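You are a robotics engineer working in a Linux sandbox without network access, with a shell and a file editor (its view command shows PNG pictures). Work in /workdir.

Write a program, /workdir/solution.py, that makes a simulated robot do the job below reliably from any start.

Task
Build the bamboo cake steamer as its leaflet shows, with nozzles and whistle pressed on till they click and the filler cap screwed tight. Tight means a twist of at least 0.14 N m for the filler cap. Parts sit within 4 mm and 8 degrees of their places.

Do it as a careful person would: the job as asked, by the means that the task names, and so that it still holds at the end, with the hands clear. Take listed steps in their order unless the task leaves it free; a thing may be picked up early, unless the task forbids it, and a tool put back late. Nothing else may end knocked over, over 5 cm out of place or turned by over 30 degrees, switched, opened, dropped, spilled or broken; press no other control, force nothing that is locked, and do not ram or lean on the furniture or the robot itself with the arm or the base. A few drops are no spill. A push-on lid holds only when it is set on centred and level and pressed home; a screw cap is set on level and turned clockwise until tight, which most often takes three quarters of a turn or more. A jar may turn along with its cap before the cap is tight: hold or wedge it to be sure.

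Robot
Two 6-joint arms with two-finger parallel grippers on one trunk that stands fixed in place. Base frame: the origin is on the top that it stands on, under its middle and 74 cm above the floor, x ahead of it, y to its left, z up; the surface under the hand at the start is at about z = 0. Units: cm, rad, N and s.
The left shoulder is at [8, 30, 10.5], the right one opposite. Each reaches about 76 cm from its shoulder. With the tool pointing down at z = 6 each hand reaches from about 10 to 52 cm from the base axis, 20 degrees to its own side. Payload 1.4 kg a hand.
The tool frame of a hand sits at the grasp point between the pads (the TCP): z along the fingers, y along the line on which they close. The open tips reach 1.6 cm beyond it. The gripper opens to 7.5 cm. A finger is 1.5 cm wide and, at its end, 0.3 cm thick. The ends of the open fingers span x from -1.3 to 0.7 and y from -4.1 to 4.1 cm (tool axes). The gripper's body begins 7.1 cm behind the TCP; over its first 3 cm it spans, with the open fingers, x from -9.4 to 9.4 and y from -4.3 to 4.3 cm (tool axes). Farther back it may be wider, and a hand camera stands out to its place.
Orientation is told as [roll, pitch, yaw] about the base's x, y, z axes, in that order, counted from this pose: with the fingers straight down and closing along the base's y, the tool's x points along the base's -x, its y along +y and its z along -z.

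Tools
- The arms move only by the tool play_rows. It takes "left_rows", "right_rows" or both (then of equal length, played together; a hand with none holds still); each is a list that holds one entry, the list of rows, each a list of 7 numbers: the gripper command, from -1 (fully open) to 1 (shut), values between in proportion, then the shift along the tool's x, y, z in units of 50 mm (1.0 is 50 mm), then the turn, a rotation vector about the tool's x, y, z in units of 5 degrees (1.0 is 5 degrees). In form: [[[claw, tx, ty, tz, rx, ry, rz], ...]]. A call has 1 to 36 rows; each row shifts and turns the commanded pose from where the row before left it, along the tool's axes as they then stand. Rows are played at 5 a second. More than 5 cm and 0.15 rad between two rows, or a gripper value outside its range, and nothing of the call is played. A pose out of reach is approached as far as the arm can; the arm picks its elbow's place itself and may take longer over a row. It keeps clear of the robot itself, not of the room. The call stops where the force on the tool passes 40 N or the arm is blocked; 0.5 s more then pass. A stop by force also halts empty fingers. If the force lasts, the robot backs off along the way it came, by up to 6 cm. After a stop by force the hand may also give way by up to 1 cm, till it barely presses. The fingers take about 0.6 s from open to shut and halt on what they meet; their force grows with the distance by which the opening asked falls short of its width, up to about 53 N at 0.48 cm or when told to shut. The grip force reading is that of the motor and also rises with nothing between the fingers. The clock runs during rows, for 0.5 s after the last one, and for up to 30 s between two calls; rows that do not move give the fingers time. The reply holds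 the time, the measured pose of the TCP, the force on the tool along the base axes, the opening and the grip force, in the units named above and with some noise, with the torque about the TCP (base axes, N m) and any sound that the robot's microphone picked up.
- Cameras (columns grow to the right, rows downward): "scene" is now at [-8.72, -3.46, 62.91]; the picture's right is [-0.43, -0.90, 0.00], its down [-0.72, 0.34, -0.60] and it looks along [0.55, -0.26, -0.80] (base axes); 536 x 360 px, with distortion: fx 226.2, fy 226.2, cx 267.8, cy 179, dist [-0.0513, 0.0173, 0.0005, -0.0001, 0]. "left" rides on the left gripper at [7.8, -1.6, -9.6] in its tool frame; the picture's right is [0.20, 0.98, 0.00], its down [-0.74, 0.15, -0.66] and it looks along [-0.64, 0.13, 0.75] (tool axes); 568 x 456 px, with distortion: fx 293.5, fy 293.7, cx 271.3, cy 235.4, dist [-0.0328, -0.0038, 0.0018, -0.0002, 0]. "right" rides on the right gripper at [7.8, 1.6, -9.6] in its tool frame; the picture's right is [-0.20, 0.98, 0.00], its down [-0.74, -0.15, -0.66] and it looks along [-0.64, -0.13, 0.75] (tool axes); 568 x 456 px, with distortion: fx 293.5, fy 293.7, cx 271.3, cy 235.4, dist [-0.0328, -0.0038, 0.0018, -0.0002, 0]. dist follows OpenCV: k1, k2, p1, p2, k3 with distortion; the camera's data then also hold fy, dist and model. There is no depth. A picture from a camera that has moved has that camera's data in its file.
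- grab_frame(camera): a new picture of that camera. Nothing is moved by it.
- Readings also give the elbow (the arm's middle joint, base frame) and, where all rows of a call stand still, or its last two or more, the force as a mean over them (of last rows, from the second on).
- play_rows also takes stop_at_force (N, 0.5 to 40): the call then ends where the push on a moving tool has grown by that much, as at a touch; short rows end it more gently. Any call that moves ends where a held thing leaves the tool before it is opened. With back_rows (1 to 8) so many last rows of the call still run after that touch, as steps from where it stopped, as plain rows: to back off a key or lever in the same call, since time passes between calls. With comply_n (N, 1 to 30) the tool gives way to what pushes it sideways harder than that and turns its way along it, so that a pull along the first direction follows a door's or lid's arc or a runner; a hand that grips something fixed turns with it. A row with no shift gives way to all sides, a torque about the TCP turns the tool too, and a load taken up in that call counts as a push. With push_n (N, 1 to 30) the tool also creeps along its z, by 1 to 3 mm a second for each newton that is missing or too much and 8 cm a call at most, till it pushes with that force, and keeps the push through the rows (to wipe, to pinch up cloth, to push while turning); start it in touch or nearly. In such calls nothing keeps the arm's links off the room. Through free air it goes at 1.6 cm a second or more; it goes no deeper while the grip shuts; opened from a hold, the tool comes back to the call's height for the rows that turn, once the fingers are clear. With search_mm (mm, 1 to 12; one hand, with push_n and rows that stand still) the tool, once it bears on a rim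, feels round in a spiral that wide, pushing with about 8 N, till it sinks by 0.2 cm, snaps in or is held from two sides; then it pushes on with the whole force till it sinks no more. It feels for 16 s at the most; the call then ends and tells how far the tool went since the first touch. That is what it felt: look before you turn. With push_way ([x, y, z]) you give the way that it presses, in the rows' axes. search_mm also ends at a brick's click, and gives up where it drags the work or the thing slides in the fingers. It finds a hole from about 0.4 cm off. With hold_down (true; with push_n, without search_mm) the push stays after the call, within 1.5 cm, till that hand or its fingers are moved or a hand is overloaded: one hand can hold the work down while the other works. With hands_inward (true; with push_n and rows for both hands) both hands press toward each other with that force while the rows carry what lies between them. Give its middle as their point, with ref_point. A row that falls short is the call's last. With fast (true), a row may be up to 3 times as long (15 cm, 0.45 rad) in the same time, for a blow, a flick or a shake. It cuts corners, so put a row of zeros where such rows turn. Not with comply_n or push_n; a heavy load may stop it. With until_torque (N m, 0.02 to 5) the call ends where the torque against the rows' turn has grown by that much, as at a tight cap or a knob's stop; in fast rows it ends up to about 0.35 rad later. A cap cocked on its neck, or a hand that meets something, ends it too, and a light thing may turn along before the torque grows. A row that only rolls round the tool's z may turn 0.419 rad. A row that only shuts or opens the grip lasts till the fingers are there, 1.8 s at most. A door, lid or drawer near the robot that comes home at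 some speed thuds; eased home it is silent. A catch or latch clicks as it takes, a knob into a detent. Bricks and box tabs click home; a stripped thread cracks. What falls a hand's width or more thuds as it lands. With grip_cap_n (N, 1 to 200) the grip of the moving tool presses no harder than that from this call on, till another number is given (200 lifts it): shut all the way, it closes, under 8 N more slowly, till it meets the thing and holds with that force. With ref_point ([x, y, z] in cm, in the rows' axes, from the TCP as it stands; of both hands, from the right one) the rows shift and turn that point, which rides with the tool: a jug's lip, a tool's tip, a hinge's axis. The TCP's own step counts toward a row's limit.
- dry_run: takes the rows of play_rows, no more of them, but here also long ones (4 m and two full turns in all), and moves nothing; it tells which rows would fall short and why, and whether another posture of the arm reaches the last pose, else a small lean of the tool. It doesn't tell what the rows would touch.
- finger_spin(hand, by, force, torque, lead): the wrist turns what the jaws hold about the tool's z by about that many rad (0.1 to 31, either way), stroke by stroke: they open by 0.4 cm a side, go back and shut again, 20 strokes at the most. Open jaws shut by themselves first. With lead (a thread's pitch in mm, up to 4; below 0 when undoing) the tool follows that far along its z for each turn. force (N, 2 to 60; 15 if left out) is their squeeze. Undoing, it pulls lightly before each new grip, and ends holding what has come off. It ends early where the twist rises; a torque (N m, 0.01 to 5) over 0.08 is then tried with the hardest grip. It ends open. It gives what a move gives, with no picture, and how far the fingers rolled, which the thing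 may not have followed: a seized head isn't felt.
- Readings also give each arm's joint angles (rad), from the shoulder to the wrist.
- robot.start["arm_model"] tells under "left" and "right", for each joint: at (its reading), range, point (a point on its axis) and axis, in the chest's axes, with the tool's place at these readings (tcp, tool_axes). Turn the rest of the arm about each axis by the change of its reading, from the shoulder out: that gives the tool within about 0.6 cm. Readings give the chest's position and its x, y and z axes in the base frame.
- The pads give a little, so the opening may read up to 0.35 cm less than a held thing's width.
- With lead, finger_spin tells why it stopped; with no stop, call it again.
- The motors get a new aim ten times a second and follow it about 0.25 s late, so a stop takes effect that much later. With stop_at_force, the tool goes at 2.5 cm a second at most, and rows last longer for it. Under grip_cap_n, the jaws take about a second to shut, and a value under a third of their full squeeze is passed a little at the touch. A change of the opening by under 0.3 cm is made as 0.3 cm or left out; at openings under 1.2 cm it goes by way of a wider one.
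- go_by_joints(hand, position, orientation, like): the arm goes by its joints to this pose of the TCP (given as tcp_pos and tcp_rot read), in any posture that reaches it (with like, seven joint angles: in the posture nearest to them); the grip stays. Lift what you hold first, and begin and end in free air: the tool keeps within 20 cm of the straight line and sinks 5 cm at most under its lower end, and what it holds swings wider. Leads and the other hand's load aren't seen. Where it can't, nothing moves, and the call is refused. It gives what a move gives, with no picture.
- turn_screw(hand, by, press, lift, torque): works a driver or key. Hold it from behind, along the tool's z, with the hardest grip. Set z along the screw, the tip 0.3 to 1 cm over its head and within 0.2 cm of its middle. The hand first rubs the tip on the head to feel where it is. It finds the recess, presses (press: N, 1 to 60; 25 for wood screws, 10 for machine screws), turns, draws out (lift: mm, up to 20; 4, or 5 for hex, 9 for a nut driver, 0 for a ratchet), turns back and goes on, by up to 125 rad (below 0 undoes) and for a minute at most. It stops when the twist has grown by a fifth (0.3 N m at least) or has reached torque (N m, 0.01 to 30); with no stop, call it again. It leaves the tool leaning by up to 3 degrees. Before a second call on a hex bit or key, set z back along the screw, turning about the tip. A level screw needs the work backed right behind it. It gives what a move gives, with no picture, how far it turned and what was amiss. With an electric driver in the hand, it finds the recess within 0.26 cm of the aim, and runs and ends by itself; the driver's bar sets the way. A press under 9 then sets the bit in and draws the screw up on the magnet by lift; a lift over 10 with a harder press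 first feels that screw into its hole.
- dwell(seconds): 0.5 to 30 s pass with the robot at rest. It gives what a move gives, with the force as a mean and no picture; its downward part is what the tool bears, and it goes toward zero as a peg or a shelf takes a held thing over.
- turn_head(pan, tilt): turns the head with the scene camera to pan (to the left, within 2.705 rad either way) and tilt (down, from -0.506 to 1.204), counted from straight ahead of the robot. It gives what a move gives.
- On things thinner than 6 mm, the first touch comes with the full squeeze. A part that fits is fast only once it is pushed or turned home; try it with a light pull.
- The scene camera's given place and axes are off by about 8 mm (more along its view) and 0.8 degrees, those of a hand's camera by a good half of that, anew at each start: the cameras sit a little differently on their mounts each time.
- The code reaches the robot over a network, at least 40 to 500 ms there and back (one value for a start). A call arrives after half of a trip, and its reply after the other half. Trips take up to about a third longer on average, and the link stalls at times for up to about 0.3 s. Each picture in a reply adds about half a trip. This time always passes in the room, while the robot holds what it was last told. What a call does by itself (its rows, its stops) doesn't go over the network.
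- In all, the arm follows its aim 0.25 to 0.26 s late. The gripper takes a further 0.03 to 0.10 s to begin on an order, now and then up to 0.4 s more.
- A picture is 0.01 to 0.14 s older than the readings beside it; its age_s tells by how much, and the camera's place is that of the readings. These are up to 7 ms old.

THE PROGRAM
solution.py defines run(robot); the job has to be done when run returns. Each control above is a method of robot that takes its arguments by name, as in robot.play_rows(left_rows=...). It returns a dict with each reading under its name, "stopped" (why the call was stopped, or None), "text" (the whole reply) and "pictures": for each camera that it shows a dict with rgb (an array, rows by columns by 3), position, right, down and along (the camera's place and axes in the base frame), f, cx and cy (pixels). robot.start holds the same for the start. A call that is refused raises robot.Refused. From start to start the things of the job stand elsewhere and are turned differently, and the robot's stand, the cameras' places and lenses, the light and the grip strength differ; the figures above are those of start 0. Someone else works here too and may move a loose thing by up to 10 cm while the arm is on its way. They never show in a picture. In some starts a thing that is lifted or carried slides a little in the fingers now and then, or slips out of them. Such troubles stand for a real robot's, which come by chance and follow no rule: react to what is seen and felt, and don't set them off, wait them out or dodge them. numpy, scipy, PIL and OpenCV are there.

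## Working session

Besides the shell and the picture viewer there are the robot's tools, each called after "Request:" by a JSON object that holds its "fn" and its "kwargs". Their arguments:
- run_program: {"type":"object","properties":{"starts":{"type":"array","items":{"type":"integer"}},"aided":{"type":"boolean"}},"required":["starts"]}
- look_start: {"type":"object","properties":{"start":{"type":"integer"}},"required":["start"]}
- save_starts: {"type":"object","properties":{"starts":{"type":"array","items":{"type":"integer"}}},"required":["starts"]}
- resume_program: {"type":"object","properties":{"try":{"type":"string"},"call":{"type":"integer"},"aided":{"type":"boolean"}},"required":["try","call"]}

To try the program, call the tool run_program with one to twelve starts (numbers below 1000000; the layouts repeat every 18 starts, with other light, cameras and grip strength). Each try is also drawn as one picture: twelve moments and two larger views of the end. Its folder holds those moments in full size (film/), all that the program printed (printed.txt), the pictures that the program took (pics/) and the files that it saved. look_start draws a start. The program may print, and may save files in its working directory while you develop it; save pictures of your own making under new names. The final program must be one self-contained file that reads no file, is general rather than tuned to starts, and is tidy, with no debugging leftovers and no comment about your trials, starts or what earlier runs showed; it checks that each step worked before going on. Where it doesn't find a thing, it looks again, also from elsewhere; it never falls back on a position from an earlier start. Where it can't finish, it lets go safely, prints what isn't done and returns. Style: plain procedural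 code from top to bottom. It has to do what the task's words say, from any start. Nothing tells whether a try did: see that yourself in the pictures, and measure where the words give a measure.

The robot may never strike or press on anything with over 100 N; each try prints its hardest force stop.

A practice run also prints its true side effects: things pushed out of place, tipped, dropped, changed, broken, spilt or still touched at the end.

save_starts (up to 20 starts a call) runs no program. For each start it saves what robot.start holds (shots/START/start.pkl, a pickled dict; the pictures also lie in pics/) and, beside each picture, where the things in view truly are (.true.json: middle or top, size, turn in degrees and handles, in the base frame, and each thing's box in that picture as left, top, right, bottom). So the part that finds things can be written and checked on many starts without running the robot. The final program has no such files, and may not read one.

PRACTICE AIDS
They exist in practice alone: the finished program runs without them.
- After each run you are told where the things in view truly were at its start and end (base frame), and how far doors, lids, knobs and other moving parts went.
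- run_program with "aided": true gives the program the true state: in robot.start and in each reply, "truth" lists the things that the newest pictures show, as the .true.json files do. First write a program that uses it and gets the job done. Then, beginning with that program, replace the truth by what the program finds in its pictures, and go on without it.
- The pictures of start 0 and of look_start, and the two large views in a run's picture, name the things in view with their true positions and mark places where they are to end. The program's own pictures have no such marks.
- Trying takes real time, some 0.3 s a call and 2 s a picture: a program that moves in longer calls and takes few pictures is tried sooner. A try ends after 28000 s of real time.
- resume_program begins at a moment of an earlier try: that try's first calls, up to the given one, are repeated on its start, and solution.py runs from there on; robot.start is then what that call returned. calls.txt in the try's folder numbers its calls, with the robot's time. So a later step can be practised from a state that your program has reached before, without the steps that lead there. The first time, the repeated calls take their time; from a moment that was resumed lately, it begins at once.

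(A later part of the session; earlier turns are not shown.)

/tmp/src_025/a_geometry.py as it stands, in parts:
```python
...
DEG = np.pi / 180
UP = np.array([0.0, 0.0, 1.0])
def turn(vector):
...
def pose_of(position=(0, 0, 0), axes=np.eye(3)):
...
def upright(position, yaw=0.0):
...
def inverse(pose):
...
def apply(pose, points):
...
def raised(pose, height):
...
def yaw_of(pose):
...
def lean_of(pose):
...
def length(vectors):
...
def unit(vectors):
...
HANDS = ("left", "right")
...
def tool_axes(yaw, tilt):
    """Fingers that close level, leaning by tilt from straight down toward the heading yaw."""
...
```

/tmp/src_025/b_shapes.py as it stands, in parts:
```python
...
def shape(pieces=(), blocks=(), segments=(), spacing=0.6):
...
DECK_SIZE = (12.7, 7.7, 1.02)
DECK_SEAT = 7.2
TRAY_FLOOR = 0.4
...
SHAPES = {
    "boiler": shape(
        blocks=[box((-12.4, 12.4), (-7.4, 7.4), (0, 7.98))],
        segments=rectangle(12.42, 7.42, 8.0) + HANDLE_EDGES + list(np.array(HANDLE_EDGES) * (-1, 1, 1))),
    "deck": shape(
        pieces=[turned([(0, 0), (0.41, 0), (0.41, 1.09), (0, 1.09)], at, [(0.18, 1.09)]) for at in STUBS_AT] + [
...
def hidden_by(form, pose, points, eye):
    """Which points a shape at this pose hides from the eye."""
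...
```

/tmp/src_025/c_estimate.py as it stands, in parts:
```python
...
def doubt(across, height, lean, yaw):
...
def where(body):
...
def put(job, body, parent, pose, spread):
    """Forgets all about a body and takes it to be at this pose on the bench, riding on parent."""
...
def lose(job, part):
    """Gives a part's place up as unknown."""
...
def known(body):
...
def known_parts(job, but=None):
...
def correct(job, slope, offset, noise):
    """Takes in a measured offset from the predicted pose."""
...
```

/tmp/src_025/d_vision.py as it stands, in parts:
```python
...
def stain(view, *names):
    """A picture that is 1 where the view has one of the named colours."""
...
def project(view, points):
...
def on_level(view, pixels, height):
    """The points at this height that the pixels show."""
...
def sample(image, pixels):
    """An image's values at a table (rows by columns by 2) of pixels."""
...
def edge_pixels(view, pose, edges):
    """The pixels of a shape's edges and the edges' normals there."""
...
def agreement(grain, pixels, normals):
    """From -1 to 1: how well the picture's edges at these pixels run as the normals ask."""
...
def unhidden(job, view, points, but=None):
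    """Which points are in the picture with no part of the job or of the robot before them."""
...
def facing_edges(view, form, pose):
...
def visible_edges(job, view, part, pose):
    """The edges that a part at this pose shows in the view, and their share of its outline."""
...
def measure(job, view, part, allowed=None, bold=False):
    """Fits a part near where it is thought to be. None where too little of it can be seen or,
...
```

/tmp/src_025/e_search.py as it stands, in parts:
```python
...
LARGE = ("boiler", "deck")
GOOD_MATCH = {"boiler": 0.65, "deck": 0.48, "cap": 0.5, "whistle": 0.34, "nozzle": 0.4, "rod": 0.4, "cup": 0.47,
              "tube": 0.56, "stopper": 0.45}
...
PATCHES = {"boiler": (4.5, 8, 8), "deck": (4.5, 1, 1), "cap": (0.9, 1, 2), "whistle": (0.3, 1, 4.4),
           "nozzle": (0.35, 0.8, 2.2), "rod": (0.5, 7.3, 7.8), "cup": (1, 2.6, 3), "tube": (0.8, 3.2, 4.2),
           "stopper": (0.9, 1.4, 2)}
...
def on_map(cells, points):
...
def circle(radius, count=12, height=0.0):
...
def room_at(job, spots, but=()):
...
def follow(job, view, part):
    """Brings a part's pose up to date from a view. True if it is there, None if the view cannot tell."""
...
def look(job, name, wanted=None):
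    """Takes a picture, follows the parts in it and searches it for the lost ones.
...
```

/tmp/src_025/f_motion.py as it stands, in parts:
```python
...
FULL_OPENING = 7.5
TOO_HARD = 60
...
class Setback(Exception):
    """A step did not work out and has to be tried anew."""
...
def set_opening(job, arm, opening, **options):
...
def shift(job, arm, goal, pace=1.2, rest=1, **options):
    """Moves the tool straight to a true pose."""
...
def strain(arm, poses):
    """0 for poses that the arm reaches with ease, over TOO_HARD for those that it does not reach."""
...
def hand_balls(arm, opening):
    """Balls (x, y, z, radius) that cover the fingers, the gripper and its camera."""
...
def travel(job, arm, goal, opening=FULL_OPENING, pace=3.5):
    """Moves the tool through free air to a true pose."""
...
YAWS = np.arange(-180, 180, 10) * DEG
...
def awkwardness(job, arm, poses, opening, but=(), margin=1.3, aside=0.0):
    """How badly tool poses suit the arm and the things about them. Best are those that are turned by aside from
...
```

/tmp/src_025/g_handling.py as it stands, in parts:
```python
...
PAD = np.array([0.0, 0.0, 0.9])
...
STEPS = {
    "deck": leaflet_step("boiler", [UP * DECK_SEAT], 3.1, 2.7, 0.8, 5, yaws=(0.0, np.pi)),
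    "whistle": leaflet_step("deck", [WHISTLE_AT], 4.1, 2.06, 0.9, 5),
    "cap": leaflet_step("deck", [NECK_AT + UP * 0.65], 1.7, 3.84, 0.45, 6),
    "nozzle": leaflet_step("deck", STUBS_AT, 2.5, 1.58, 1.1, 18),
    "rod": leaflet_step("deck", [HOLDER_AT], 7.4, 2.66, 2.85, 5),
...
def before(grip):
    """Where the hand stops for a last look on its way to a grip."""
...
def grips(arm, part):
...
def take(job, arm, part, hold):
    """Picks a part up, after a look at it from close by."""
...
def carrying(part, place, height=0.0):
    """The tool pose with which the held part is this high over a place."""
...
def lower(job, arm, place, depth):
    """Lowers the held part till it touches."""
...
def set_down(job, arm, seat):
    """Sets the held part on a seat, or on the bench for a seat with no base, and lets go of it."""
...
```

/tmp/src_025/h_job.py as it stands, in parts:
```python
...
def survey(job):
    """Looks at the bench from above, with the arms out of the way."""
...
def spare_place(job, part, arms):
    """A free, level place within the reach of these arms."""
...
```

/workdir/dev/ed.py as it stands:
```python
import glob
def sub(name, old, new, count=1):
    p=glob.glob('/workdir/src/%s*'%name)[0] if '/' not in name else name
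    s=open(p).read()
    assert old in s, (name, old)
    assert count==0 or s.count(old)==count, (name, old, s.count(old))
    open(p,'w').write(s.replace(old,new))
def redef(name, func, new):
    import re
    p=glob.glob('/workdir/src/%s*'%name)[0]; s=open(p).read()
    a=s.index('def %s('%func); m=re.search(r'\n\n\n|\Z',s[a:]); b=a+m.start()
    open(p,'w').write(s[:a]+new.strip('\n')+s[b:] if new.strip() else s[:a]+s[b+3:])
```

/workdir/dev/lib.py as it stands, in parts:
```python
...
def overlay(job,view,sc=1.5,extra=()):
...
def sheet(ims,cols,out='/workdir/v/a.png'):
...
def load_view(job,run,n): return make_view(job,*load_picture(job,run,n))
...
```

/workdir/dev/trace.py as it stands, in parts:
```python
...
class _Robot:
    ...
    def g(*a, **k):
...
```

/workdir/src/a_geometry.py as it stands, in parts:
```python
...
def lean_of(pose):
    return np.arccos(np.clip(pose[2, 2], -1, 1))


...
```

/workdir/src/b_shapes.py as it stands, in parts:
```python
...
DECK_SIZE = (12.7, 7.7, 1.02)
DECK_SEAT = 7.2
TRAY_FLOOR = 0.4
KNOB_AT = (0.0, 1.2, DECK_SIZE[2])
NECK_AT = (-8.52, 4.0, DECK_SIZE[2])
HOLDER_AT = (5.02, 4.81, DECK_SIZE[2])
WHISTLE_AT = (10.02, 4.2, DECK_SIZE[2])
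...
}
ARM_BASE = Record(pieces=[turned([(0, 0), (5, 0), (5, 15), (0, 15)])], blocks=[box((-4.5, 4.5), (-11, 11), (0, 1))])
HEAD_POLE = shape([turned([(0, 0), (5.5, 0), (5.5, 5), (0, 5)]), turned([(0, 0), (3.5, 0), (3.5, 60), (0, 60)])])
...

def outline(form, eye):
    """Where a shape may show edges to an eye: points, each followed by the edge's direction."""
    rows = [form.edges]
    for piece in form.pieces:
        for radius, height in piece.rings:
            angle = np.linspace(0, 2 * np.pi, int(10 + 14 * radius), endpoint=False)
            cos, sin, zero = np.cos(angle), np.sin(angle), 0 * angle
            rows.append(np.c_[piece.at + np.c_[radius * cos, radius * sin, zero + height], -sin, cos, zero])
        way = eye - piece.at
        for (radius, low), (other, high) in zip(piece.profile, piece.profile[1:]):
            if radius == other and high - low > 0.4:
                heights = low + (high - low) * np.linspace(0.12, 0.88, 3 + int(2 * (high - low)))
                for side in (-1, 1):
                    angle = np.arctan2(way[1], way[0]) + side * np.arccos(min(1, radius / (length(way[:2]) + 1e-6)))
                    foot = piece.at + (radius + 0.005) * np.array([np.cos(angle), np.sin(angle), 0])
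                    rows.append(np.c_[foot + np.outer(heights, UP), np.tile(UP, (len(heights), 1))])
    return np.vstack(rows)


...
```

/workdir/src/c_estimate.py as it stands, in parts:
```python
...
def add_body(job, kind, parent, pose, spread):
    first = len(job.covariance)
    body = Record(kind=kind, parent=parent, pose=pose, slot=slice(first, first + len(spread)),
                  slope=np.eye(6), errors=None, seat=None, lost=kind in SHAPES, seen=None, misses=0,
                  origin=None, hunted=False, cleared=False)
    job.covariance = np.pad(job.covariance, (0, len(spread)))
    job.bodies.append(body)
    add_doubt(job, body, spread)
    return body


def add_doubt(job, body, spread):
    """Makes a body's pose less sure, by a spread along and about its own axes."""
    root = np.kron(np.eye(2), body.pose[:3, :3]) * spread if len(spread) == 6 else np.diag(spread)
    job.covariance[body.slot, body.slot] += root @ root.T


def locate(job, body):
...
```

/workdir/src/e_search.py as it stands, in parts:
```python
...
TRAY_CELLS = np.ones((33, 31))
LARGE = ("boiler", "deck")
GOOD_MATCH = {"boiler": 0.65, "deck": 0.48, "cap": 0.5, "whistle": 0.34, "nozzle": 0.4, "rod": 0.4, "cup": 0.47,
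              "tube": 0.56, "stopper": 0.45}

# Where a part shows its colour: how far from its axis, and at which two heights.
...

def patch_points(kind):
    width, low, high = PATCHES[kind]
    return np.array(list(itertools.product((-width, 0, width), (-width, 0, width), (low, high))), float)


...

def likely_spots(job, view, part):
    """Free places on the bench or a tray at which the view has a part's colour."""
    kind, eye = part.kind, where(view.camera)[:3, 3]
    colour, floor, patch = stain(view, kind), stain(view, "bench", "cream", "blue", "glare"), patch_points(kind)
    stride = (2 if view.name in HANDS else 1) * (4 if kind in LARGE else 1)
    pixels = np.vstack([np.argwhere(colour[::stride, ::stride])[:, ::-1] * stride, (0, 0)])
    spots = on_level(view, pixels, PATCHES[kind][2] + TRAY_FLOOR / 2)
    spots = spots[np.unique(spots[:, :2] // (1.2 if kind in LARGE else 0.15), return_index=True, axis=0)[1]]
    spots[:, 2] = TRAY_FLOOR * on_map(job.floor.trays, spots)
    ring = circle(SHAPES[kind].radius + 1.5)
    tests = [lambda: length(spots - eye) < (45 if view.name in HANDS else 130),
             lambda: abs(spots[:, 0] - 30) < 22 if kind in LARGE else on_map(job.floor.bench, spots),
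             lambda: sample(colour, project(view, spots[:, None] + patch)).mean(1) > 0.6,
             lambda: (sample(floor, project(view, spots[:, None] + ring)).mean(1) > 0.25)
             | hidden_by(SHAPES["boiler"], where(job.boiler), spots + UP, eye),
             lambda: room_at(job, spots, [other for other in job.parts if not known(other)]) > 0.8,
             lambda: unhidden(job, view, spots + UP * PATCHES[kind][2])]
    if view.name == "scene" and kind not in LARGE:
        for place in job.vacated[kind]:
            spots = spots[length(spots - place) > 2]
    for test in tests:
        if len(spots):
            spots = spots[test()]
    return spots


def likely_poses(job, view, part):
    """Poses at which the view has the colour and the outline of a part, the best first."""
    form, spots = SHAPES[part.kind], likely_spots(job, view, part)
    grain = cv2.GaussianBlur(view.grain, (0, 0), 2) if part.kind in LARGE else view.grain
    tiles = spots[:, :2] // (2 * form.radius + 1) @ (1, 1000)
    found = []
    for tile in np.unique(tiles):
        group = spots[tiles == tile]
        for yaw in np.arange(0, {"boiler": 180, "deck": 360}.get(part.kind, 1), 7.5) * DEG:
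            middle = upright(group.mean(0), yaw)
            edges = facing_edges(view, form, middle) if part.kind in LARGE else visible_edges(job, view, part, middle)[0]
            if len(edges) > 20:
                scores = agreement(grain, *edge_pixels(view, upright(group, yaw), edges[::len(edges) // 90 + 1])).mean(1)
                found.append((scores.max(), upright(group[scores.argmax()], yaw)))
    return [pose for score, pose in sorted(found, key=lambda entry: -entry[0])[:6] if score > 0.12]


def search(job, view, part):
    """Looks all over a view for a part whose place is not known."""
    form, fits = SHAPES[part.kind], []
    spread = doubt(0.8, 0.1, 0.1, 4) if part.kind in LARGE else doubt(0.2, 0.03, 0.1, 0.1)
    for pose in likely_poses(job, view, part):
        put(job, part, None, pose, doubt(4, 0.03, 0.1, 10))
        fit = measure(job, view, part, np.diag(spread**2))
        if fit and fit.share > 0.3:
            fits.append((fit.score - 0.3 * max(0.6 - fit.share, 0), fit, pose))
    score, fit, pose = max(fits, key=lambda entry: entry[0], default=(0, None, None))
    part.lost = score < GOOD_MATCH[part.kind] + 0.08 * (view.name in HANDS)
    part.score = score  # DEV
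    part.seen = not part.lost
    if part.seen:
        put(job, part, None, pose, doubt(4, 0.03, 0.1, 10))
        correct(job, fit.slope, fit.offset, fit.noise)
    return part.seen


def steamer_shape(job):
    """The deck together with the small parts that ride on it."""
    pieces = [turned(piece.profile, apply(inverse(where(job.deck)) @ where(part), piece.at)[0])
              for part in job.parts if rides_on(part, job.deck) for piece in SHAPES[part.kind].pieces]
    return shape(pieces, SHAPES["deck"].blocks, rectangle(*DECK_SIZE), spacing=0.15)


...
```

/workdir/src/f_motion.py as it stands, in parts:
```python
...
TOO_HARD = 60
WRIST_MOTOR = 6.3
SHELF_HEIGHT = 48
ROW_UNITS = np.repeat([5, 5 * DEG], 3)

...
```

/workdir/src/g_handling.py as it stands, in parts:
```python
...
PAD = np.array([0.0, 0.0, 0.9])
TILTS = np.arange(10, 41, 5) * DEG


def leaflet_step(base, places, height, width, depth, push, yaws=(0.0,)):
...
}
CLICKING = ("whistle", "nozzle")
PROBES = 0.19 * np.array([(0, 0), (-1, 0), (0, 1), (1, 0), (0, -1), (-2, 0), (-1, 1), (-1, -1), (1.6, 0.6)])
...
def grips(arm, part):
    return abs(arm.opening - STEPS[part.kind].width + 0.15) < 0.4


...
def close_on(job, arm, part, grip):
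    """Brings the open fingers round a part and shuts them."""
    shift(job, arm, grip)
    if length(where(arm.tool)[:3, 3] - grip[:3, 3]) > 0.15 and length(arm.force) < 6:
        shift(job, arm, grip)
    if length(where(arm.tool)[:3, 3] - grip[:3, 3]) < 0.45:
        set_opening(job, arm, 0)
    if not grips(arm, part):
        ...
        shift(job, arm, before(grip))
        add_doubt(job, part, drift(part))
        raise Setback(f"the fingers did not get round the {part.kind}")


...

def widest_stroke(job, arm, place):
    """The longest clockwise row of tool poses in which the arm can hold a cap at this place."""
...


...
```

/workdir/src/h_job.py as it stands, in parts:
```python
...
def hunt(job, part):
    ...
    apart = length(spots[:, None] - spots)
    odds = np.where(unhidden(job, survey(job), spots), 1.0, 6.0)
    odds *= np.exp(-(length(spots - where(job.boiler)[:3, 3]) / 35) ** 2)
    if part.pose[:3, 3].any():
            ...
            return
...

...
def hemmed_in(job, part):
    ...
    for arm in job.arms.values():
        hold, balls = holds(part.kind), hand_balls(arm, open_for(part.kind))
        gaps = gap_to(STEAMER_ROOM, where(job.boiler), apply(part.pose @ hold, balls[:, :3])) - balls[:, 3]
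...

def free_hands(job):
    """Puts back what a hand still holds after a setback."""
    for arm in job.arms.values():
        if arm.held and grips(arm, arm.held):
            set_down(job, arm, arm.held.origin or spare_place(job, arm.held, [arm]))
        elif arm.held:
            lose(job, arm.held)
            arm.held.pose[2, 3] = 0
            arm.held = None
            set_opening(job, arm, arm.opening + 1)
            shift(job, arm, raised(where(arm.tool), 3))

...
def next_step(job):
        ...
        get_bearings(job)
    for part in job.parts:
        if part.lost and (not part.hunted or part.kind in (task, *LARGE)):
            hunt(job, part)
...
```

```bash
cd /workdir && python3 dev/ov.py 025_start73 3 0.8 240 261 285; ls runs/025_start73 | grep -v -E "^(ov|ck)_" ; cat runs/025_start73/printed.txt | head -3; python3 - <<'EOF'
import json
d=json.load(open([f for f in __import__('glob').glob('/workdir/shots/1/pics/*scene*.true.json')][0]))
print(d if not isinstance(d,list) else d[2])
EOF
```

```text
calls.txt
film
film.png
log.pkl
out.txt
pics
printed.txt
solution.py
start.pkl
Setback: a move was cut short
Setback: things have changed round the cup
Setback: things have changed round the cup
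{'time_s': 0.0, 'things': [{'name': 'steamer boiler', 'centre': [35.5, 18.1, 4.0], 'size': [27.8, 15.0, 8.0], 'yaw': -89.0, 'tilt': 0, 'foot_top_z': [0.0, 8.0], 'box': [220, 107, 324, 182]}, {'name': 'steam deck', 'centre': [26.0, 49.0, 2.6], 'size': [25.4, 15.4, 4.3], 'yaw': -88.0, 'tilt': 0, 'foot_top_z': [0.4, 4.7], 'box': [113, 118, 214, 170]}, {'name': 'sieve cup', 'centre': [32.3, -4.2, 2.0], 'size': [4.8, 4.6, 3.1], 'yaw': -90.0, 'tilt': 0, 'foot_top_z': [0.4, 3.5], 'box': [338, 169, 357, 187]}, {'name': 'bamboo tube', 'centre': [40.7, 60.2, 3.5], 'size': [3.9, 3.7, 6.2], 'yaw': -88.0, 'tilt': 0, 'foot_top_z': [0.4, 6.6], 'box': [147, 90, 156, 110]}, {'name': 'tube stopper', 'centre': [40.3, -4.2, 2.0], 'size': [4.2, 4.1, 3.1], 'yaw': -90.0, 'tilt': 0, 'foot_top_z': [0.4, 3.5], 'box': [344, 152, 359, 165]}, {'name': 'sieve cup', 'centre': [16.4, -0.4, 1.6], 'size': [4.8, 4.6, 3.1], 'yaw': -56.0, 'tilt': 0, 'foot_top_z': [0.0, 3.1], 'box': [308, 216, 329, 237]}, {'name': 'bamboo tube', 'centre': [40.9, 53.0, 3.5], 'size': [3.9, 3.7, 6.2], 'yaw': -88.0, 'tilt': 0, 'foot_top_z': [0.4, 6.6]}, {'name': 'tube stopper', 'centre': [40.3, -11.4, 2.0], 'size': [4.2, 4.1, 3.1], 'yaw': -90.0, 'tilt': 0, 'foot_top_z': [0.4, 3.5], 'box': [369, 159, 384, 171]}, {'name': 'sieve cup', 'centre': [25.2, -13.5, 2.0], 'size': [4.8, 4.6, 3.1], 'yaw': 1.0, 'tilt': 0, 'foot_top_z': [0.4, 3.5], 'box': [368, 201, 389, 221]}, {'name': 'bamboo tube', 'centre': [41.1, 45.8, 3.5], 'size': [3.9, 3.7, 6.2], 'yaw': -88.0, 'tilt': 0, 'foot_top_z': [0.4, 6.6], 'box': [197, 103, 204, 120]}, {'name': 'tube stopper', 'centre': [40.3, -18.6, 2.0], 'size': [4.2, 4.1, 3.1], 'yaw': -90.0, 'tilt': 0, 'foot_top_z': [0.4, 3.5], 'box': [394, 166, 410, 179]}, {'name': 'sieve cup', 'centre': [32.3, -25.8, 2.0],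 'size': [4.8, 4.6, 3.1], 'yaw': -90.0, 'tilt': 0, 'foot_top_z': [0.4, 3.5], 'box': [420, 192, 441, 212]}, {'name': 'bamboo tube', 'centre': [47.7, 18.4, 3.1], 'size': [3.9, 3.7, 6.2], 'yaw': 177.0, 'tilt': 0, 'foot_top_z': [0.0, 6.2], 'box': [279, 105, 291, 118]}, {'name': 'tube stopper', 'centre': [40.3, -25.8, 2.0], 'size': [4.2, 4.1, 3.1], 'yaw': -90.0, 'tilt': 0, 'foot_top_z': [0.4, 3.5], 'box': [420, 173, 437, 187]}, {'name': 'push rod', 'centre': [48.1, -23.0, 4.5], 'size': [2.7, 2.6, 8.2], 'yaw': -90.0, 'tilt': 0, 'foot_top_z': [0.4, 8.6], 'box': [419, 136, 437, 154]}, {'name': 'steam nozzle', 'centre': [31.8, -14.5, 2.0], 'size': [2.4, 2.4, 3.2], 'yaw': 20.0, 'tilt': 0, 'foot_top_z': [0.4, 3.6], 'box': [378, 187, 389, 198]}]}
```

View /workdir/v/a.png

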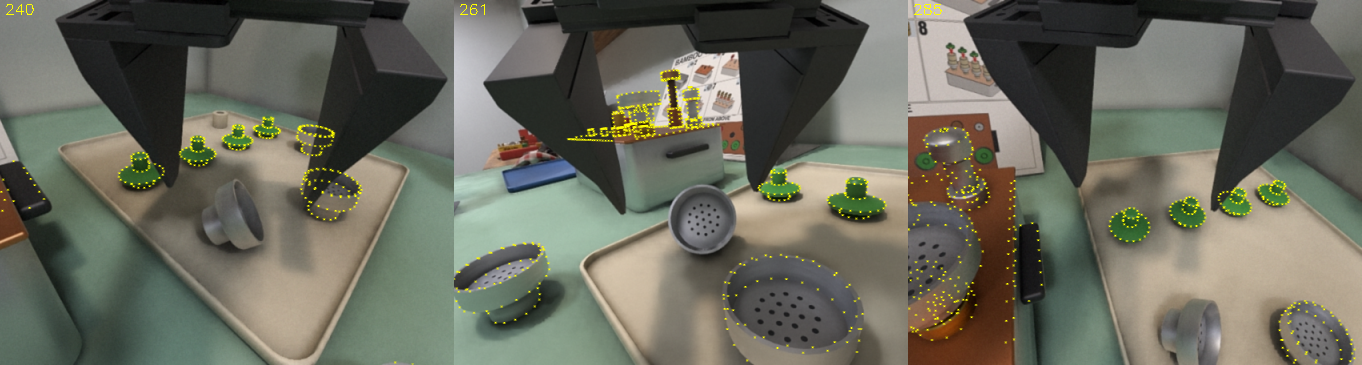

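```bash
cd /workdir/dev && cat > /tmp/e.py <<'EOF'
exec(open('ed.py').read())
sub('a_', 'np.arccos(np.clip(pose[2, 2], -1, 1))', 'np.arccos(np.clip(pose[..., 2, 2], -1, 1))')
sub('b_', '''ARM_BASE = Record(''', '''
# The leans, in degrees, at which each small part may come to lie when it falls over.
FALLEN_LEANS = {"cap": [86, 180], "whistle": [90], "nozzle": [99], "rod": [84], "cup": [60, 90, 180], "tube": [90],
                "stopper": [47, 127]}

ARM_BASE = Record(''')
sub('b_', '''def outline(form, eye):''', '''def resting(kind, axes, height):
    """The pose of a part that rests on level ground with these axes, with this height on its axis over the origin."""
    axis = axes[..., 2]
    profile = SHAPES[kind].pieces[0].profile if kind in FALLEN_LEANS else np.zeros((1, 2))
    lowest = np.min(axis[..., 2:] * profile[:, 1] - length(axis[..., None, :2]) * profile[:, 0], -1, keepdims=True)
    return pose_of(-np.concatenate([height * axis[..., :2], lowest], -1), axes)


def outline(form, eye):''')
sub('c_', 'origin=None, hunted=False, cleared=False)', 'origin=None, hunted=False, cleared=False, fallen=False)')
redef('c_', 'add_doubt', '''
def add_doubt(job, body, spread):
    """Makes a body's pose less sure. For a part, the spread is along and about the axes of the bench."""
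    axes = np.kron(np.eye(2), where(body.parent)[:3, :3].T) if body.kind in SHAPES else np.eye(len(spread))
    job.covariance[body.slot, body.slot] += (axes * spread) @ (axes * spread).T
''')
redef('e_', 'patch_points', '')
redef('e_', 'likely_spots', '''
def ground_height(job, spots):
    """How high the bench, a tray or the steamer's deck is at each spot."""
    over_deck = np.all(abs(apply(inverse(where(job.deck)), spots)[:, :2]) < DECK_SIZE[:2], 1) & bool(job.deck.seat)
    return np.where(over_deck, DECK_TOP, TRAY_FLOOR * on_map(job.floor.trays, spots))


def coloured_spots(job, view, part, height):
    """The spots on the ground over which, at this height, the view has a part's colour."""
    stride = (2 if view.name in HANDS else 1) * (4 if part.kind in LARGE else 1)
    pixels = np.vstack([np.argwhere(stain(view, part.kind)[::stride, ::stride])[:, ::-1] * stride, (0, 0)])
    found = []
    for level in (TRAY_FLOOR / 2, DECK_TOP)[:1 + part.fallen]:
        spots = on_level(view, pixels, level + height)
        spots = spots[np.unique(spots[:, :2] // (1.2 if part.kind in LARGE else 0.15), return_index=True, axis=0)[1]]
        spots[:, 2] = ground_height(job, spots)
        found.append(spots[abs(spots[:, 2] - level) < 1])
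    return np.vstack(found)


def likely_spots(job, view, part, stance):
    """Free places at which the view has the colour of a part that rests there in this stance."""
    kind, eye = part.kind, where(view.camera)[:3, 3]
    colour, ground = stain(view, kind), stain(view, "bench", "cream", "blue", "glare", *["deck"] * part.fallen)
    width, heights = PATCHES[kind][0], apply(stance, np.outer(PATCHES[kind][1:], UP))[:, 2]
    patch = np.array(list(itertools.product((-width, 0, width), (-width, 0, width), heights)))
    ring = circle(SHAPES[kind].radius + 1.5)
    spots = coloured_spots(job, view, part, heights[1])
    tests = [lambda: length(spots - eye) < (45 if view.name in HANDS else 130),
             lambda: abs(spots[:, 0] - 30) < 22 if kind in LARGE else on_map(job.floor.bench, spots),
             lambda: sample(colour, project(view, spots[:, None] + patch)).mean(1) > 0.6,
             lambda: (sample(ground, project(view, spots[:, None] + ring)).mean(1) > 0.25)
             | hidden_by(SHAPES["boiler"], where(job.boiler), spots + UP, eye),
             lambda: room_at(job, spots, [other for other in job.parts if not known(other)]) > 0.8,
             lambda: unhidden(job, view, spots + UP * heights[1])]
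    if view.name == "scene" and kind not in LARGE and not part.fallen:
        for place in job.vacated[kind]:
            spots = spots[length(spots - place) > 2]
    for test in tests:
        if len(spots):
            spots = spots[test()]
    return spots
''')
redef('e_', 'likely_poses', '''
def likely_poses(job, view, part, lean):
    """Poses with this lean at which the view has the colour and the outline of a part, the best first."""
    form, large = SHAPES[part.kind], part.kind in LARGE
    stance = resting(part.kind, turn((0, lean * DEG, 0)), np.mean(PATCHES[part.kind][1:]))
    spots = likely_spots(job, view, part, stance)
    grain = cv2.GaussianBlur(view.grain, (0, 0), 2) if large else view.grain
    tiles = spots[:, :2] // (2 * form.radius + 1) @ (1, 1000) + (spots[:, 2] > DECK_SEAT) / 2
    found = []
    for tile in np.unique(tiles):
        group = spots[tiles == tile]
        for yaw in np.arange(0, {"boiler": 180, "deck": 360}.get(part.kind, 360 if lean % 180 else 1), 7.5) * DEG:
            middle, poses = upright(group.mean(0), yaw) @ stance, upright(group, yaw) @ stance
            edges = facing_edges(view, form, middle) if large else visible_edges(job, view, part, middle)[0]
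            if len(edges) > 20:
                scores = agreement(grain, *edge_pixels(view, poses, edges[::len(edges) // 90 + 1])).mean(1)
                found.append((scores.max(), poses[scores.argmax()]))
    return [pose for score, pose in sorted(found, key=lambda entry: -entry[0])[:6] if score > 0.12]
''')
redef('e_', 'search', '''
def search(job, view, part):
    """Looks all over a view for a part whose place is not known. Only the hands can tell how a fallen one lies."""
    if view.name == "scene":
        leans = [] if part.fallen else [0]
    else:
        leans = [0] + FALLEN_LEANS.get(part.kind, []) * job.oriented
    spread = doubt(0.8, 0.1, 0.1, 4) if part.kind in LARGE else doubt(0.2, 0.03, 0.1, 0.1)
    fits = []
    for pose in [pose for lean in leans for pose in likely_poses(job, view, part, lean)]:
        askew = doubt(0, 0.3, 4, 3) * (part.fallen or lean_of(pose) > TOPPLED)
        put(job, part, None, pose, ANYWHERE + askew)
        fit = measure(job, view, part, np.diag((spread + askew) ** 2))
        if fit and fit.share > 0.3:
            fits.append((fit.score - 0.3 * max(0.6 - fit.share, 0), fit, pose, askew))
    score, fit, pose, askew = max(fits, key=lambda entry: entry[0], default=(0, None, None, None))
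    part.lost = score < GOOD_MATCH[part.kind] + 0.08 * (view.name in HANDS)
    part.score, part.fits = score, [(round(e[0], 2), int(lean_of(e[1].pose) / DEG)) for e in fits]  # DEV
    part.seen = not part.lost
    if part.seen:
        put(job, part, None, pose, ANYWHERE + askew)
        correct(job, fit.slope, fit.offset, fit.noise)
        part.fallen = bool(lean_of(part.pose) > TOPPLED)
    return part.seen
''')
sub('e_', 'LARGE = ("boiler", "deck")\n', 'LARGE = ("boiler", "deck")\nANYWHERE = doubt(4, 0.03, 0.1, 10)\nTOPPLED = 28 * DEG\n')
sub('b_', 'DECK_SEAT = 7.2\nTRAY_FLOOR = 0.4\n', 'DECK_SEAT = 7.2\nDECK_TOP = DECK_SEAT + DECK_SIZE[2]\nTRAY_FLOOR = 0.4\nTRAY_RIM = 1.5\n')

redef('g_', 'open_for', '''
def grip_width(part):
    """A part that has fallen over is held where it is widest."""
    return 2 * SHAPES[part.kind].radius if part.fallen else STEPS[part.kind].width


def open_for(part):
    return min(grip_width(part) + 2.6, FULL_OPENING)
''')
sub('g_', 'open_for(part.kind)', 'open_for(part)', 0)
sub('h_', 'open_for(part.kind)', 'open_for(part)', 0)
sub('g_', 'abs(arm.opening - STEPS[part.kind].width + 0.15)', 'abs(arm.opening - grip_width(part) + 0.15)')
sub('g_', '''def widest_stroke(''', '''def let_fall(job, arm):
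    """Opens a hand whose part has slipped out or is to find its own rest, and draws back."""
    part, arm.held = arm.held, None
    lose(job, part)
    part.fallen = True
    part.pose[2, 3] = resting(part.kind, part.pose[:3, :3], 0)[2, 3]
    set_opening(job, arm, arm.opening + 1.2)
    shift(job, arm, raised(where(arm.tool), 3.6))


def steep_costs(job, arm, part, poses):
    """How badly tool poses suit that may be tilted so far that the gripper's body nears the ground."""
    body = hand_balls(arm, 0)[FINGER_BALLS:]
    lowest = np.min(apply(poses, body[:, :3])[..., 2] - body[:, 3], -1)
    costs = awkwardness(job, arm, poses, open_for(part), [part], margin=0.9) + strain(arm, raised(poses, 3.6))
    return costs + 30 * np.clip(TRAY_RIM + 0.6 - lowest, 0, None) ** 2


def righting_hold(job, arm, part):
    """The cost of an arm's best grip on a fallen part, as much from its top as can be, and that grip."""
    pose = where(part)
    yaws = YAWS if lean_of(pose) > 165 * DEG else np.arctan2(pose[1, 2], pose[0, 2]) + np.array([0, np.pi])
    axes = tool_axes(*np.meshgrid(yaws, STEEP_TILTS)).reshape(-1, 3, 3)
    poses = pose_of(apply(pose, UP * WIDEST_AT[part.kind]) - axes @ PAD, axes)
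    poses[:, 2, 3] += max(ground_height(job, pose[None, :3, 3])[0] + 1.2 - apply(poses[0], PAD)[0, 2], 0)
    from_top = np.arccos(np.clip(-axes[:, :, 2] @ pose[:3, 2], -1, 1))
    costs = steep_costs(job, arm, part, poses) + strain(arm, before(poses)) + np.maximum(from_top / DEG, 25) / 4
    return costs.min(), inverse(pose) @ poses[costs.argmin()]


def righting_place(job, arm):
    """Where to set a fallen part that is held: upright if the hand can turn it so far, else lying as near to
    upright as can be, with its top toward the arm."""
    part, form = arm.held, SHAPES[arm.held.kind]
    spot = spare_place(job, part, [arm]).pose[:3, 3]
    tilts = STEEP_TILTS + np.arctan2(-part.pose[0, 2], -part.pose[2, 2]) % (4 * DEG)
    axes = tool_axes(*np.meshgrid(YAWS, tilts)).reshape(-1, 3, 3) @ part.pose[:3, :3]
    places = pose_of(spot) @ resting(part.kind, axes, WIDEST_AT[part.kind])
    rests = np.array([0] + FALLEN_LEANS[part.kind]) * DEG
    topple = (lean_of(places)[:, None] - rests) * form.height / form.pieces[0].rings[:2, 0].max()
    costs = np.min(8 * topple**2 + 14 * rests, 1) + steep_costs(job, arm, part, carrying(part, places))
    costs += 4 * axes[:, :, 2] @ unit(spot - arm.foot.pose[:3, 3])
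    job.cost = costs.min()  # DEV
    return places[costs.argmin()]


def set_upright(job, arm):
    part = arm.held
    add_doubt(job, part, doubt(0.15, 0.1, 3, 3))
    look(job, arm.hand)
    place = righting_place(job, arm)
    travel(job, arm, carrying(part, place, 2.5), pace=3)
    lower(job, arm, place, 0)
    let_fall(job, arm)
    look(job, arm.hand)


def stand_up(job, part):
    """Picks a fallen part up and sets it on its foot, or nearer to that."""
    arm = min(job.arms.values(), key=lambda arm: righting_hold(job, arm, part)[0])
    cost, hold = righting_hold(job, arm, part)
    if cost > 2 * TOO_HARD:
        lose(job, part)
        raise Setback(f"no arm gets at the fallen {part.kind}")
    take(job, arm, part, hold)
    set_upright(job, arm)


def widest_stroke(''')
sub('g_', 'TILTS = np.arange(10, 41, 5) * DEG\n', 'TILTS = np.arange(10, 41, 5) * DEG\nSTEEP_TILTS = np.arange(-60, 61, 4) * DEG\n')
sub('g_', 'CLICKING = ', 'WIDEST_AT = {"whistle": 4.1, "cap": 1.5, "nozzle": 1.0, "rod": 7.4, "cup": 2.3, "tube": 4.7, "stopper": 1.2}\nCLICKING = ')
sub('f_', 'WRIST_MOTOR = 6.3\n', 'WRIST_MOTOR = 6.3\nFINGER_BALLS = 16\n')
redef('h_', 'free_hands', '''
def free_hands(job):
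    """Puts back what a hand still holds after a setback."""
    for arm in job.arms.values():
        if arm.held and not grips(arm, arm.held):
            let_fall(job, arm)
        elif arm.held and arm.held.fallen:
            set_upright(job, arm)
        elif arm.held:
            set_down(job, arm, arm.held.origin or spare_place(job, arm.held, [arm]))
''')
sub('h_', '''    odds = np.where(unhidden(job, survey(job), spots), 1.0, 6.0)
''', '''    overview = survey(job)
    odds = np.where(unhidden(job, overview, spots), 1.0, 6.0)
    odds += np.minimum(np.sum(length(spots[:, None] - likely_spots(job, overview, part, np.eye(4))) < 4, 1), 20)
''')
sub('h_', '''    for part in job.parts:
        if not part.cleared and''', '''    for part in known_parts(job):
        if part.fallen:
            return stand_up(job, part)
    for part in job.parts:
        if not part.cleared and''')
EOF
python3 /tmp/e.py
cat >> lib.py <<'EOF'
_lj=load_job
def load_job(run,n):
    job=_lj(run,n)
    for b in job.bodies:
        if not hasattr(b,'fallen'): b.fallen=False
    return job
def pp(T): return '(%.2f %.2f %.2f head%.0f l%.1f)' % (*T[:3,3], np.arctan2(T[1,2],T[0,2])/DEG, lean_of(T)/DEG)
EOF
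cat > t18.py <<'EOF'
# search for a fallen part in logged pictures: t18.py RUN part_index ck n1 n2 ...
exec(open('/workdir/dev/lib.py').read())
run,i,ck=sys.argv[1],int(sys.argv[2]),int(sys.argv[3]); ims=[]
for n in map(int,sys.argv[4:]):
    job=load_job(run,ck); part=job.parts[i]; lose(job,part); part.fallen=True
    view=load_view(job,run,n)
    for p in known_parts(job):
        if length(where(p)[:3,3]-where(view.camera)[:3,3])<42: follow(job,view,p)
    t=time.time(); r=search(job,view,part); print(n,view.name,r,'%.1fs'%(time.time()-t),pp(where(part)),sorted(part.fits)[::-1][:14:2])
    if r and part.fallen:
        for arm in job.arms.values():
            c,h=righting_hold(job,arm,part); g=where(part)@h
            old=part.pose; part.parent=arm.tool; part.pose=inverse(h); arm.held=part
            pl=righting_place(job,arm); s=carrying(part,pl)
            tl=lambda g:np.arctan2(-g[2,0],-g[2,2])/DEG
            print('   ',arm.hand,'%.1f yaw %.0f tilt %.0f -> %.1f'%(c,yaw_of(g)/DEG,tl(g),job.cost),pp(pl),'yaw %.0f tilt %.0f strain %.1f'%(yaw_of(s)/DEG,tl(s),strain(arm,s)))
            part.parent=None; part.pose=old; arm.held=None
    ims.append(overlay(job,view,0.8))
sheet(ims,3)
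EOF
python3 t18.py 025_start73 8 237 240 261 285; grep -n "LOOK" ../runs/020_start41/out.txt | tail -12 | cut -c1-200; grep -E "==== |TAKE" ../runs/020_start41/out.txt | tail -12;  grep -B3 -E "SETBACK the cup" <(grep -E "==== |SETB" ../runs/023_start61/out.txt)
```

```text
240 left True 7.1s (29.49 -3.65 1.50 head-138 l58.3) [(np.float64(0.79), 57), (np.float64(0.77), 57), (np.float64(0.69), 81), (np.float64(0.48), 91), (np.float64(0.47), 66), (np.float64(0.39), 2), (np.float64(0.32), 92)]
    left 11.5 yaw -138 tilt -20 -> -0.1 (19.08 9.86 0.09 head120 l4.0) yaw -60 tilt 42 strain 0.0
    right 6.3 yaw 42 tilt 36 -> 2.8 (42.92 -36.14 0.09 head60 l4.0) yaw 60 tilt -26 strain 0.0
261 right True 6.2s (28.89 -2.95 1.37 head-115 l59.6) [(np.float64(0.83), 59), (np.float64(0.8), 88), (np.float64(0.79), 61), (np.float64(0.78), 87), (np.float64(0.76), 59), (np.float64(0.74), 88), (np.float64(0.58), 2)]
    left 14.2 yaw -115 tilt -8 -> 1.4 (9.00 67.68 0.19 head90 l8.0) yaw 90 tilt 44 strain 0.0
    right 6.3 yaw 65 tilt 36 -> 1.2 (29.16 -4.03 0.49 head170 l4.0) yaw -10 tilt -20 strain 0.0
285 left True 6.6s (29.47 -3.65 1.53 head-138 l57.5) [(np.float64(0.69), 57), (np.float64(0.66), 93), (np.float64(0.46), 4), (np.float64(0.45), 85), (np.float64(0.44), 59), (np.float64(0.41), 59), (np.float64(0.4), 84)]
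    left 11.3 yaw -138 tilt -20 -> -0.1 (19.08 9.86 0.09 head120 l4.0) yaw -60 tilt 42 strain 0.0
    right 6.3 yaw 42 tilt 36 -> 2.2 (42.92 -36.14 0.09 head60 l4.0) yaw 60 tilt -26 strain 0.0
732: #302 LOOK left cap2:60/1 tub13:80/0 ?cup20:24 lost: ['cup20']
736: #304 LOOK left dec1:82/2 cup8:83/3 cup16:77/1 cap2:47/1 rod3:71/1 tub9:78/2 noz7:81/3 ?cup20:22 lost: ['cup20']
740: #306 LOOK left tub13:78/1 ?cup20:0 lost: ['cup20']
744: #308 LOOK left ?cup20:0 lost: ['cup20']
748: #310 LOOK left tub9:85/1 ?cup20:28 lost: ['cup20']
752: #312 LOOK left tub13:89/0 tub5:85/1 tub17:82/0 ?cup20:13 lost: ['cup20']
756: #314 LOOK left dec1:74/2 cup8:74/0 cap2:68/0 cup12:80/1 tub9:82/1 noz7:75/1 rod3:72/0 ?cup20:21 lost: ['cup20']
760: #316 LOOK left dec1:79/1 cup8:66/0 cup16:78/0 noz19:55/34 noz19:55/0 noz11:32/5 noz11:25/1 noz15:42/4 ?cup20:0 lost: ['cup20']
764: #318 LOOK left cup12:66/2 sto14:60/1 whi4:61/3 sto18:51/0 sto10:59/0 sto6:59/0 ?cup20:22 lost: ['cup20']
768: #320 LOOK left ?cup20:0 lost: ['cup20']
776:#323 LOOK scene dec1:70/0 cup12:78/0 cup8:76/0 cup16:65/0 sto14:59/0 sto18:59/0 cap2:68/0 sto10:60/0 sto6:64/0 tub9:61/0 tub13:75/0 tub5:78/0 tub17:73/0 rod3:36/0 noz7:28/2 whi4:34/0 ?cup20:34 los
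778:#324 LOOK scene dec1:69/1 cup12:78/0 cup8:75/0 cup16:65/0 sto14:59/0 sto18:58/0 cap2:68/0 sto10:61/0 sto6:65/0 tub9:61/0 tub13:74/0 tub5:77/0 tub17:74/0 rod3:36/0 noz7:25/1 whi4:33/0 ?cup20:35 los
==== FIT cup call 206 cpu 33
 TAKE right cup8 (30.82 -15.43 0.38 y-8 l0.0) grip (30.45 -15.67 3.46 y32 l150.0)
==== FIT cup call 220 cpu 35
 TAKE left cup16 (11.78 -6.83 0.02 y0 l0.0) grip (11.73 -6.52 3.16 y-80 l160.0)
==== FIT cup call 236 cpu 36
 TAKE left cup20 (17.36 -18.21 -0.00 y-2 l0.0) grip (17.27 -17.92 3.14 y-72 l160.0)
==== FIT cup call 247 cpu 38
 TAKE left cup20 (-0.03 -11.96 -0.00 y-0 l0.0) grip (0.17 -11.85 3.17 y-150 l165.0)
==== FIT cup call 281 cpu 47
 TAKE left cup20 (1.31 -12.46 -0.00 y-0 l0.0) grip (1.16 -12.28 3.17 y-50 l165.0)
==== FIT cup call 285 cpu 48
 TAKE left cup20 (1.27 -12.39 -0.00 y-1 l0.0) grip (1.09 -12.24 3.17 y-41 l165.0)
==== FIT rod call 192 cpu 37
==== FIT cup call 209 cpu 38
==== FIT cup call 224 cpu 40
  SETBACK the cup has slipped out of the fingers
```

```bash
cd /workdir/dev && sed -i 's/\[(round(e\[0\], 2), int/[(int(100 * e[0]), int/' ../src/e_search.py && grep -n "LOOK" ../runs/020_start41/out.txt | sed -n '/#24[7-9]/,/#29/p' | grep -E "cup20:[3-9]" | cut -c1-160; python3 t18.py 020_start41 20 281 $(grep -E "LOOK left" ../runs/020_start41/out.txt | sed -n '/#25[0-9]/,/#29/p' | grep -E "cup20:[3-9][0-9]" | sed -E 's/ *#([0-9]+).*/\1/' | head -6)
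```

```text
611:#247 LOOK scene dec1:69/2 cup12:78/0 cup8:76/0 cup16:65/0 sto14:58/0 sto18:59/0 cap2:68/0 sto10:60/0 sto6:63/0 tub9:60/0 tub13:75/0 tub5:78/0 tub17:72/0 rod
619:  #250 LOOK left cup20:22/10 cup20:38/6 ?cup20:37 lost: ['cup20']
626:#253 LOOK scene dec1:69/1 cup12:77/0 cup8:76/0 cup16:65/0 sto14:59/0 sto18:60/0 cap2:67/0 sto10:59/0 sto6:64/0 tub9:62/0 tub13:75/0 tub5:78/0 tub17:72/0 rod
629: #254 LOOK scene dec1:69/1 cup12:77/0 cup8:75/0 cup16:63/0 sto14:59/0 sto18:59/0 cap2:68/0 sto10:57/0 sto6:63/0 tub9:62/0 tub13:74/0 tub5:78/0 tub17:73/0 ro
634: #257 LOOK left ?cup20:41 lost: ['cup20']
642: #261 LOOK left cup16:78/3 cap2:56/0 tub13:92/1 noz11:33/8 ?cup20:30 lost: ['cup20']
654: #267 LOOK left ?cup20:32 lost: ['cup20']
682: #281 LOOK left +cup20:61(1.31 -12.46 -0.00 y-0 l0.0) lost: []
694:#285 LOOK scene dec1:69/1 cup20:53/1 cup12:78/0 cup8:74/0 cup16:65/0 sto14:59/0 sto18:60/0 cap2:69/0 sto10:58/0 sto6:63/0 tub9:63/0 tub13:75/0 tub5:78/0 tub
702:  #288 LOOK left cup20:13/17 cup20:32/9 ?cup20:31 lost: ['cup20']
709:#291 LOOK scene dec1:70/1 cup12:78/0 cup8:75/0 cup16:65/0 sto14:59/0 sto18:59/0 cap2:69/0 sto10:58/0 sto6:65/0 tub9:61/0 tub13:75/0 tub5:77/0 tub17:73/0 rod
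250 left False 6.0s (-0.21 -12.58 3.11 head0 l180.0) [(54, 179), (47, 92), (46, 59), (43, 58), (42, 59), (39, 10), (37, 91)]
257 left True 5.7s (0.50 -12.66 3.03 head51 l178.3) [(56, 178), (55, 59), (52, 92), (52, 59), (51, 59), (50, 90), (44, 96)]Traceback (most recent call last):
  File "/workdir/dev/t18.py", line 12, in <module>
    c,h=righting_hold(job,arm,part); g=where(part)@h
        ~~~~~~~~~~~~~^^^^^^^^^^^^^^
  File "/workdir/src/g_handling.py", line 270, in righting_hold
    costs = steep_costs(job, arm, part, poses) + strain(arm, before(poses)) + np.maximum(from_top / DEG, 25) / 4
            ~~~~~~~~~~~^^^^^^^^^^^^^^^^^^^^^^^
  File "/workdir/src/g_handling.py", line 258, in steep_costs
    costs = awkwardness(job, arm, poses, open_for(part), [part], margin=0.9) + strain(arm, raised(poses, 3.6))
            ~~~~~~~~~~~^^^^^^^^^^^^^^^^^^^^^^^^^^^^^^^^^^^^^^^^^^^^^^^^^^^^^
  File "/workdir/src/f_motion.py", line 215, in awkwardness
    for pose in arm.setbacks:
                ^^^^^^^^^^^^
AttributeError: 'types.SimpleNamespace' object has no attribute 'setbacks'
```

View /workdir/v/a.png

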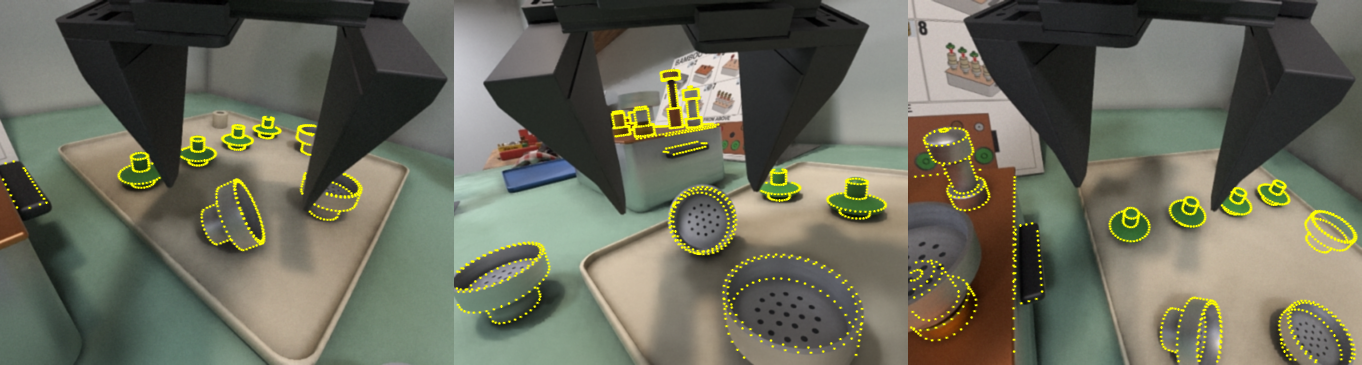

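```bash
cd /workdir/dev && python3 - <<'EOF'
exec(open('ed.py').read())
sub('/workdir/dev/lib.py', '''b.fallen=False
''', '''b.fallen=False
    for a in job.arms.values(): a.setbacks=getattr(a,'setbacks',[])
''')
sub('/workdir/dev/t18.py', "ims.append(overlay(job,view,0.8))", """part.lost=False; sc=2; c=project(view,apply(where(part),UP*1.5))[0]; c=np.clip((np.array(view.image.shape[1::-1])-c),75,np.array(view.image.shape[1::-1])-75).astype(int)*sc
    raw=cv2.resize(np.clip(view.image[::-1,::-1,::-1],0,255).astype(np.uint8),None,fx=sc,fy=sc,interpolation=cv2.INTER_CUBIC)
    ims.append(np.vstack([im[c[1]-130:c[1]+130,c[0]-150:c[0]+150] for im in (raw,overlay(job,view,sc))]))""")
sub('/workdir/dev/t18.py', "sheet(ims,3)", "sheet(ims,min(len(ims),5))")
EOF
python3 t18.py 020_start41 20 281 250 257 267 281 288
```

```text
250 left False 6.6s (-0.21 -12.58 3.11 head0 l180.0) [(54, 179), (47, 92), (46, 59), (43, 58), (42, 59), (39, 10), (37, 91)]
257 left True 6.0s (0.50 -12.66 3.03 head51 l178.3) [(56, 178), (55, 59), (52, 92), (52, 59), (51, 59), (50, 90), (44, 96)]
    left 38.5 yaw -170 tilt 40 -> 25.3 (16.24 -5.56 2.68 head-169 l96.0) yaw 10 tilt -43 strain 0.0
    right 38.9 yaw -180 tilt -36 -> 26.5 (38.91 -34.01 2.87 head-61 l100.0) yaw -60 tilt 45 strain 0.0
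267 left True 5.3s (0.39 -12.77 2.89 head70 l179.0) [(56, 178), (41, 92), (41, 87), (40, 58), (37, 92), (35, 87), (35, 58)]
    left 38.7 yaw -170 tilt 40 -> 28.2 (13.61 5.70 3.49 head141 l116.0) yaw -40 tilt -24 strain 0.0
    right 38.1 yaw 170 tilt -36 -> 26.2 (41.43 -33.78 2.87 head-101 l100.0) yaw -100 tilt 44 strain 0.2
281 left True 7.0s (0.45 -12.68 2.99 head29 l178.0) [(71, 177), (67, 168), (63, 8), (61, 0), (60, 59), (59, 58), (33, 89)]
    left 38.4 yaw -170 tilt 40 -> 25.0 (14.25 -6.58 2.68 head-169 l96.0) yaw 10 tilt -42 strain 0.0
    right 39.0 yaw 170 tilt -36 -> 26.6 (38.91 -34.01 2.87 head-61 l100.0) yaw -60 tilt 46 strain 0.0
288 left False 7.4s (8.53 0.30 3.11 head0 l180.0) [(54, 179), (47, 56), (45, 54), (42, 88), (39, 89), (37, 88), (35, 92)]
```

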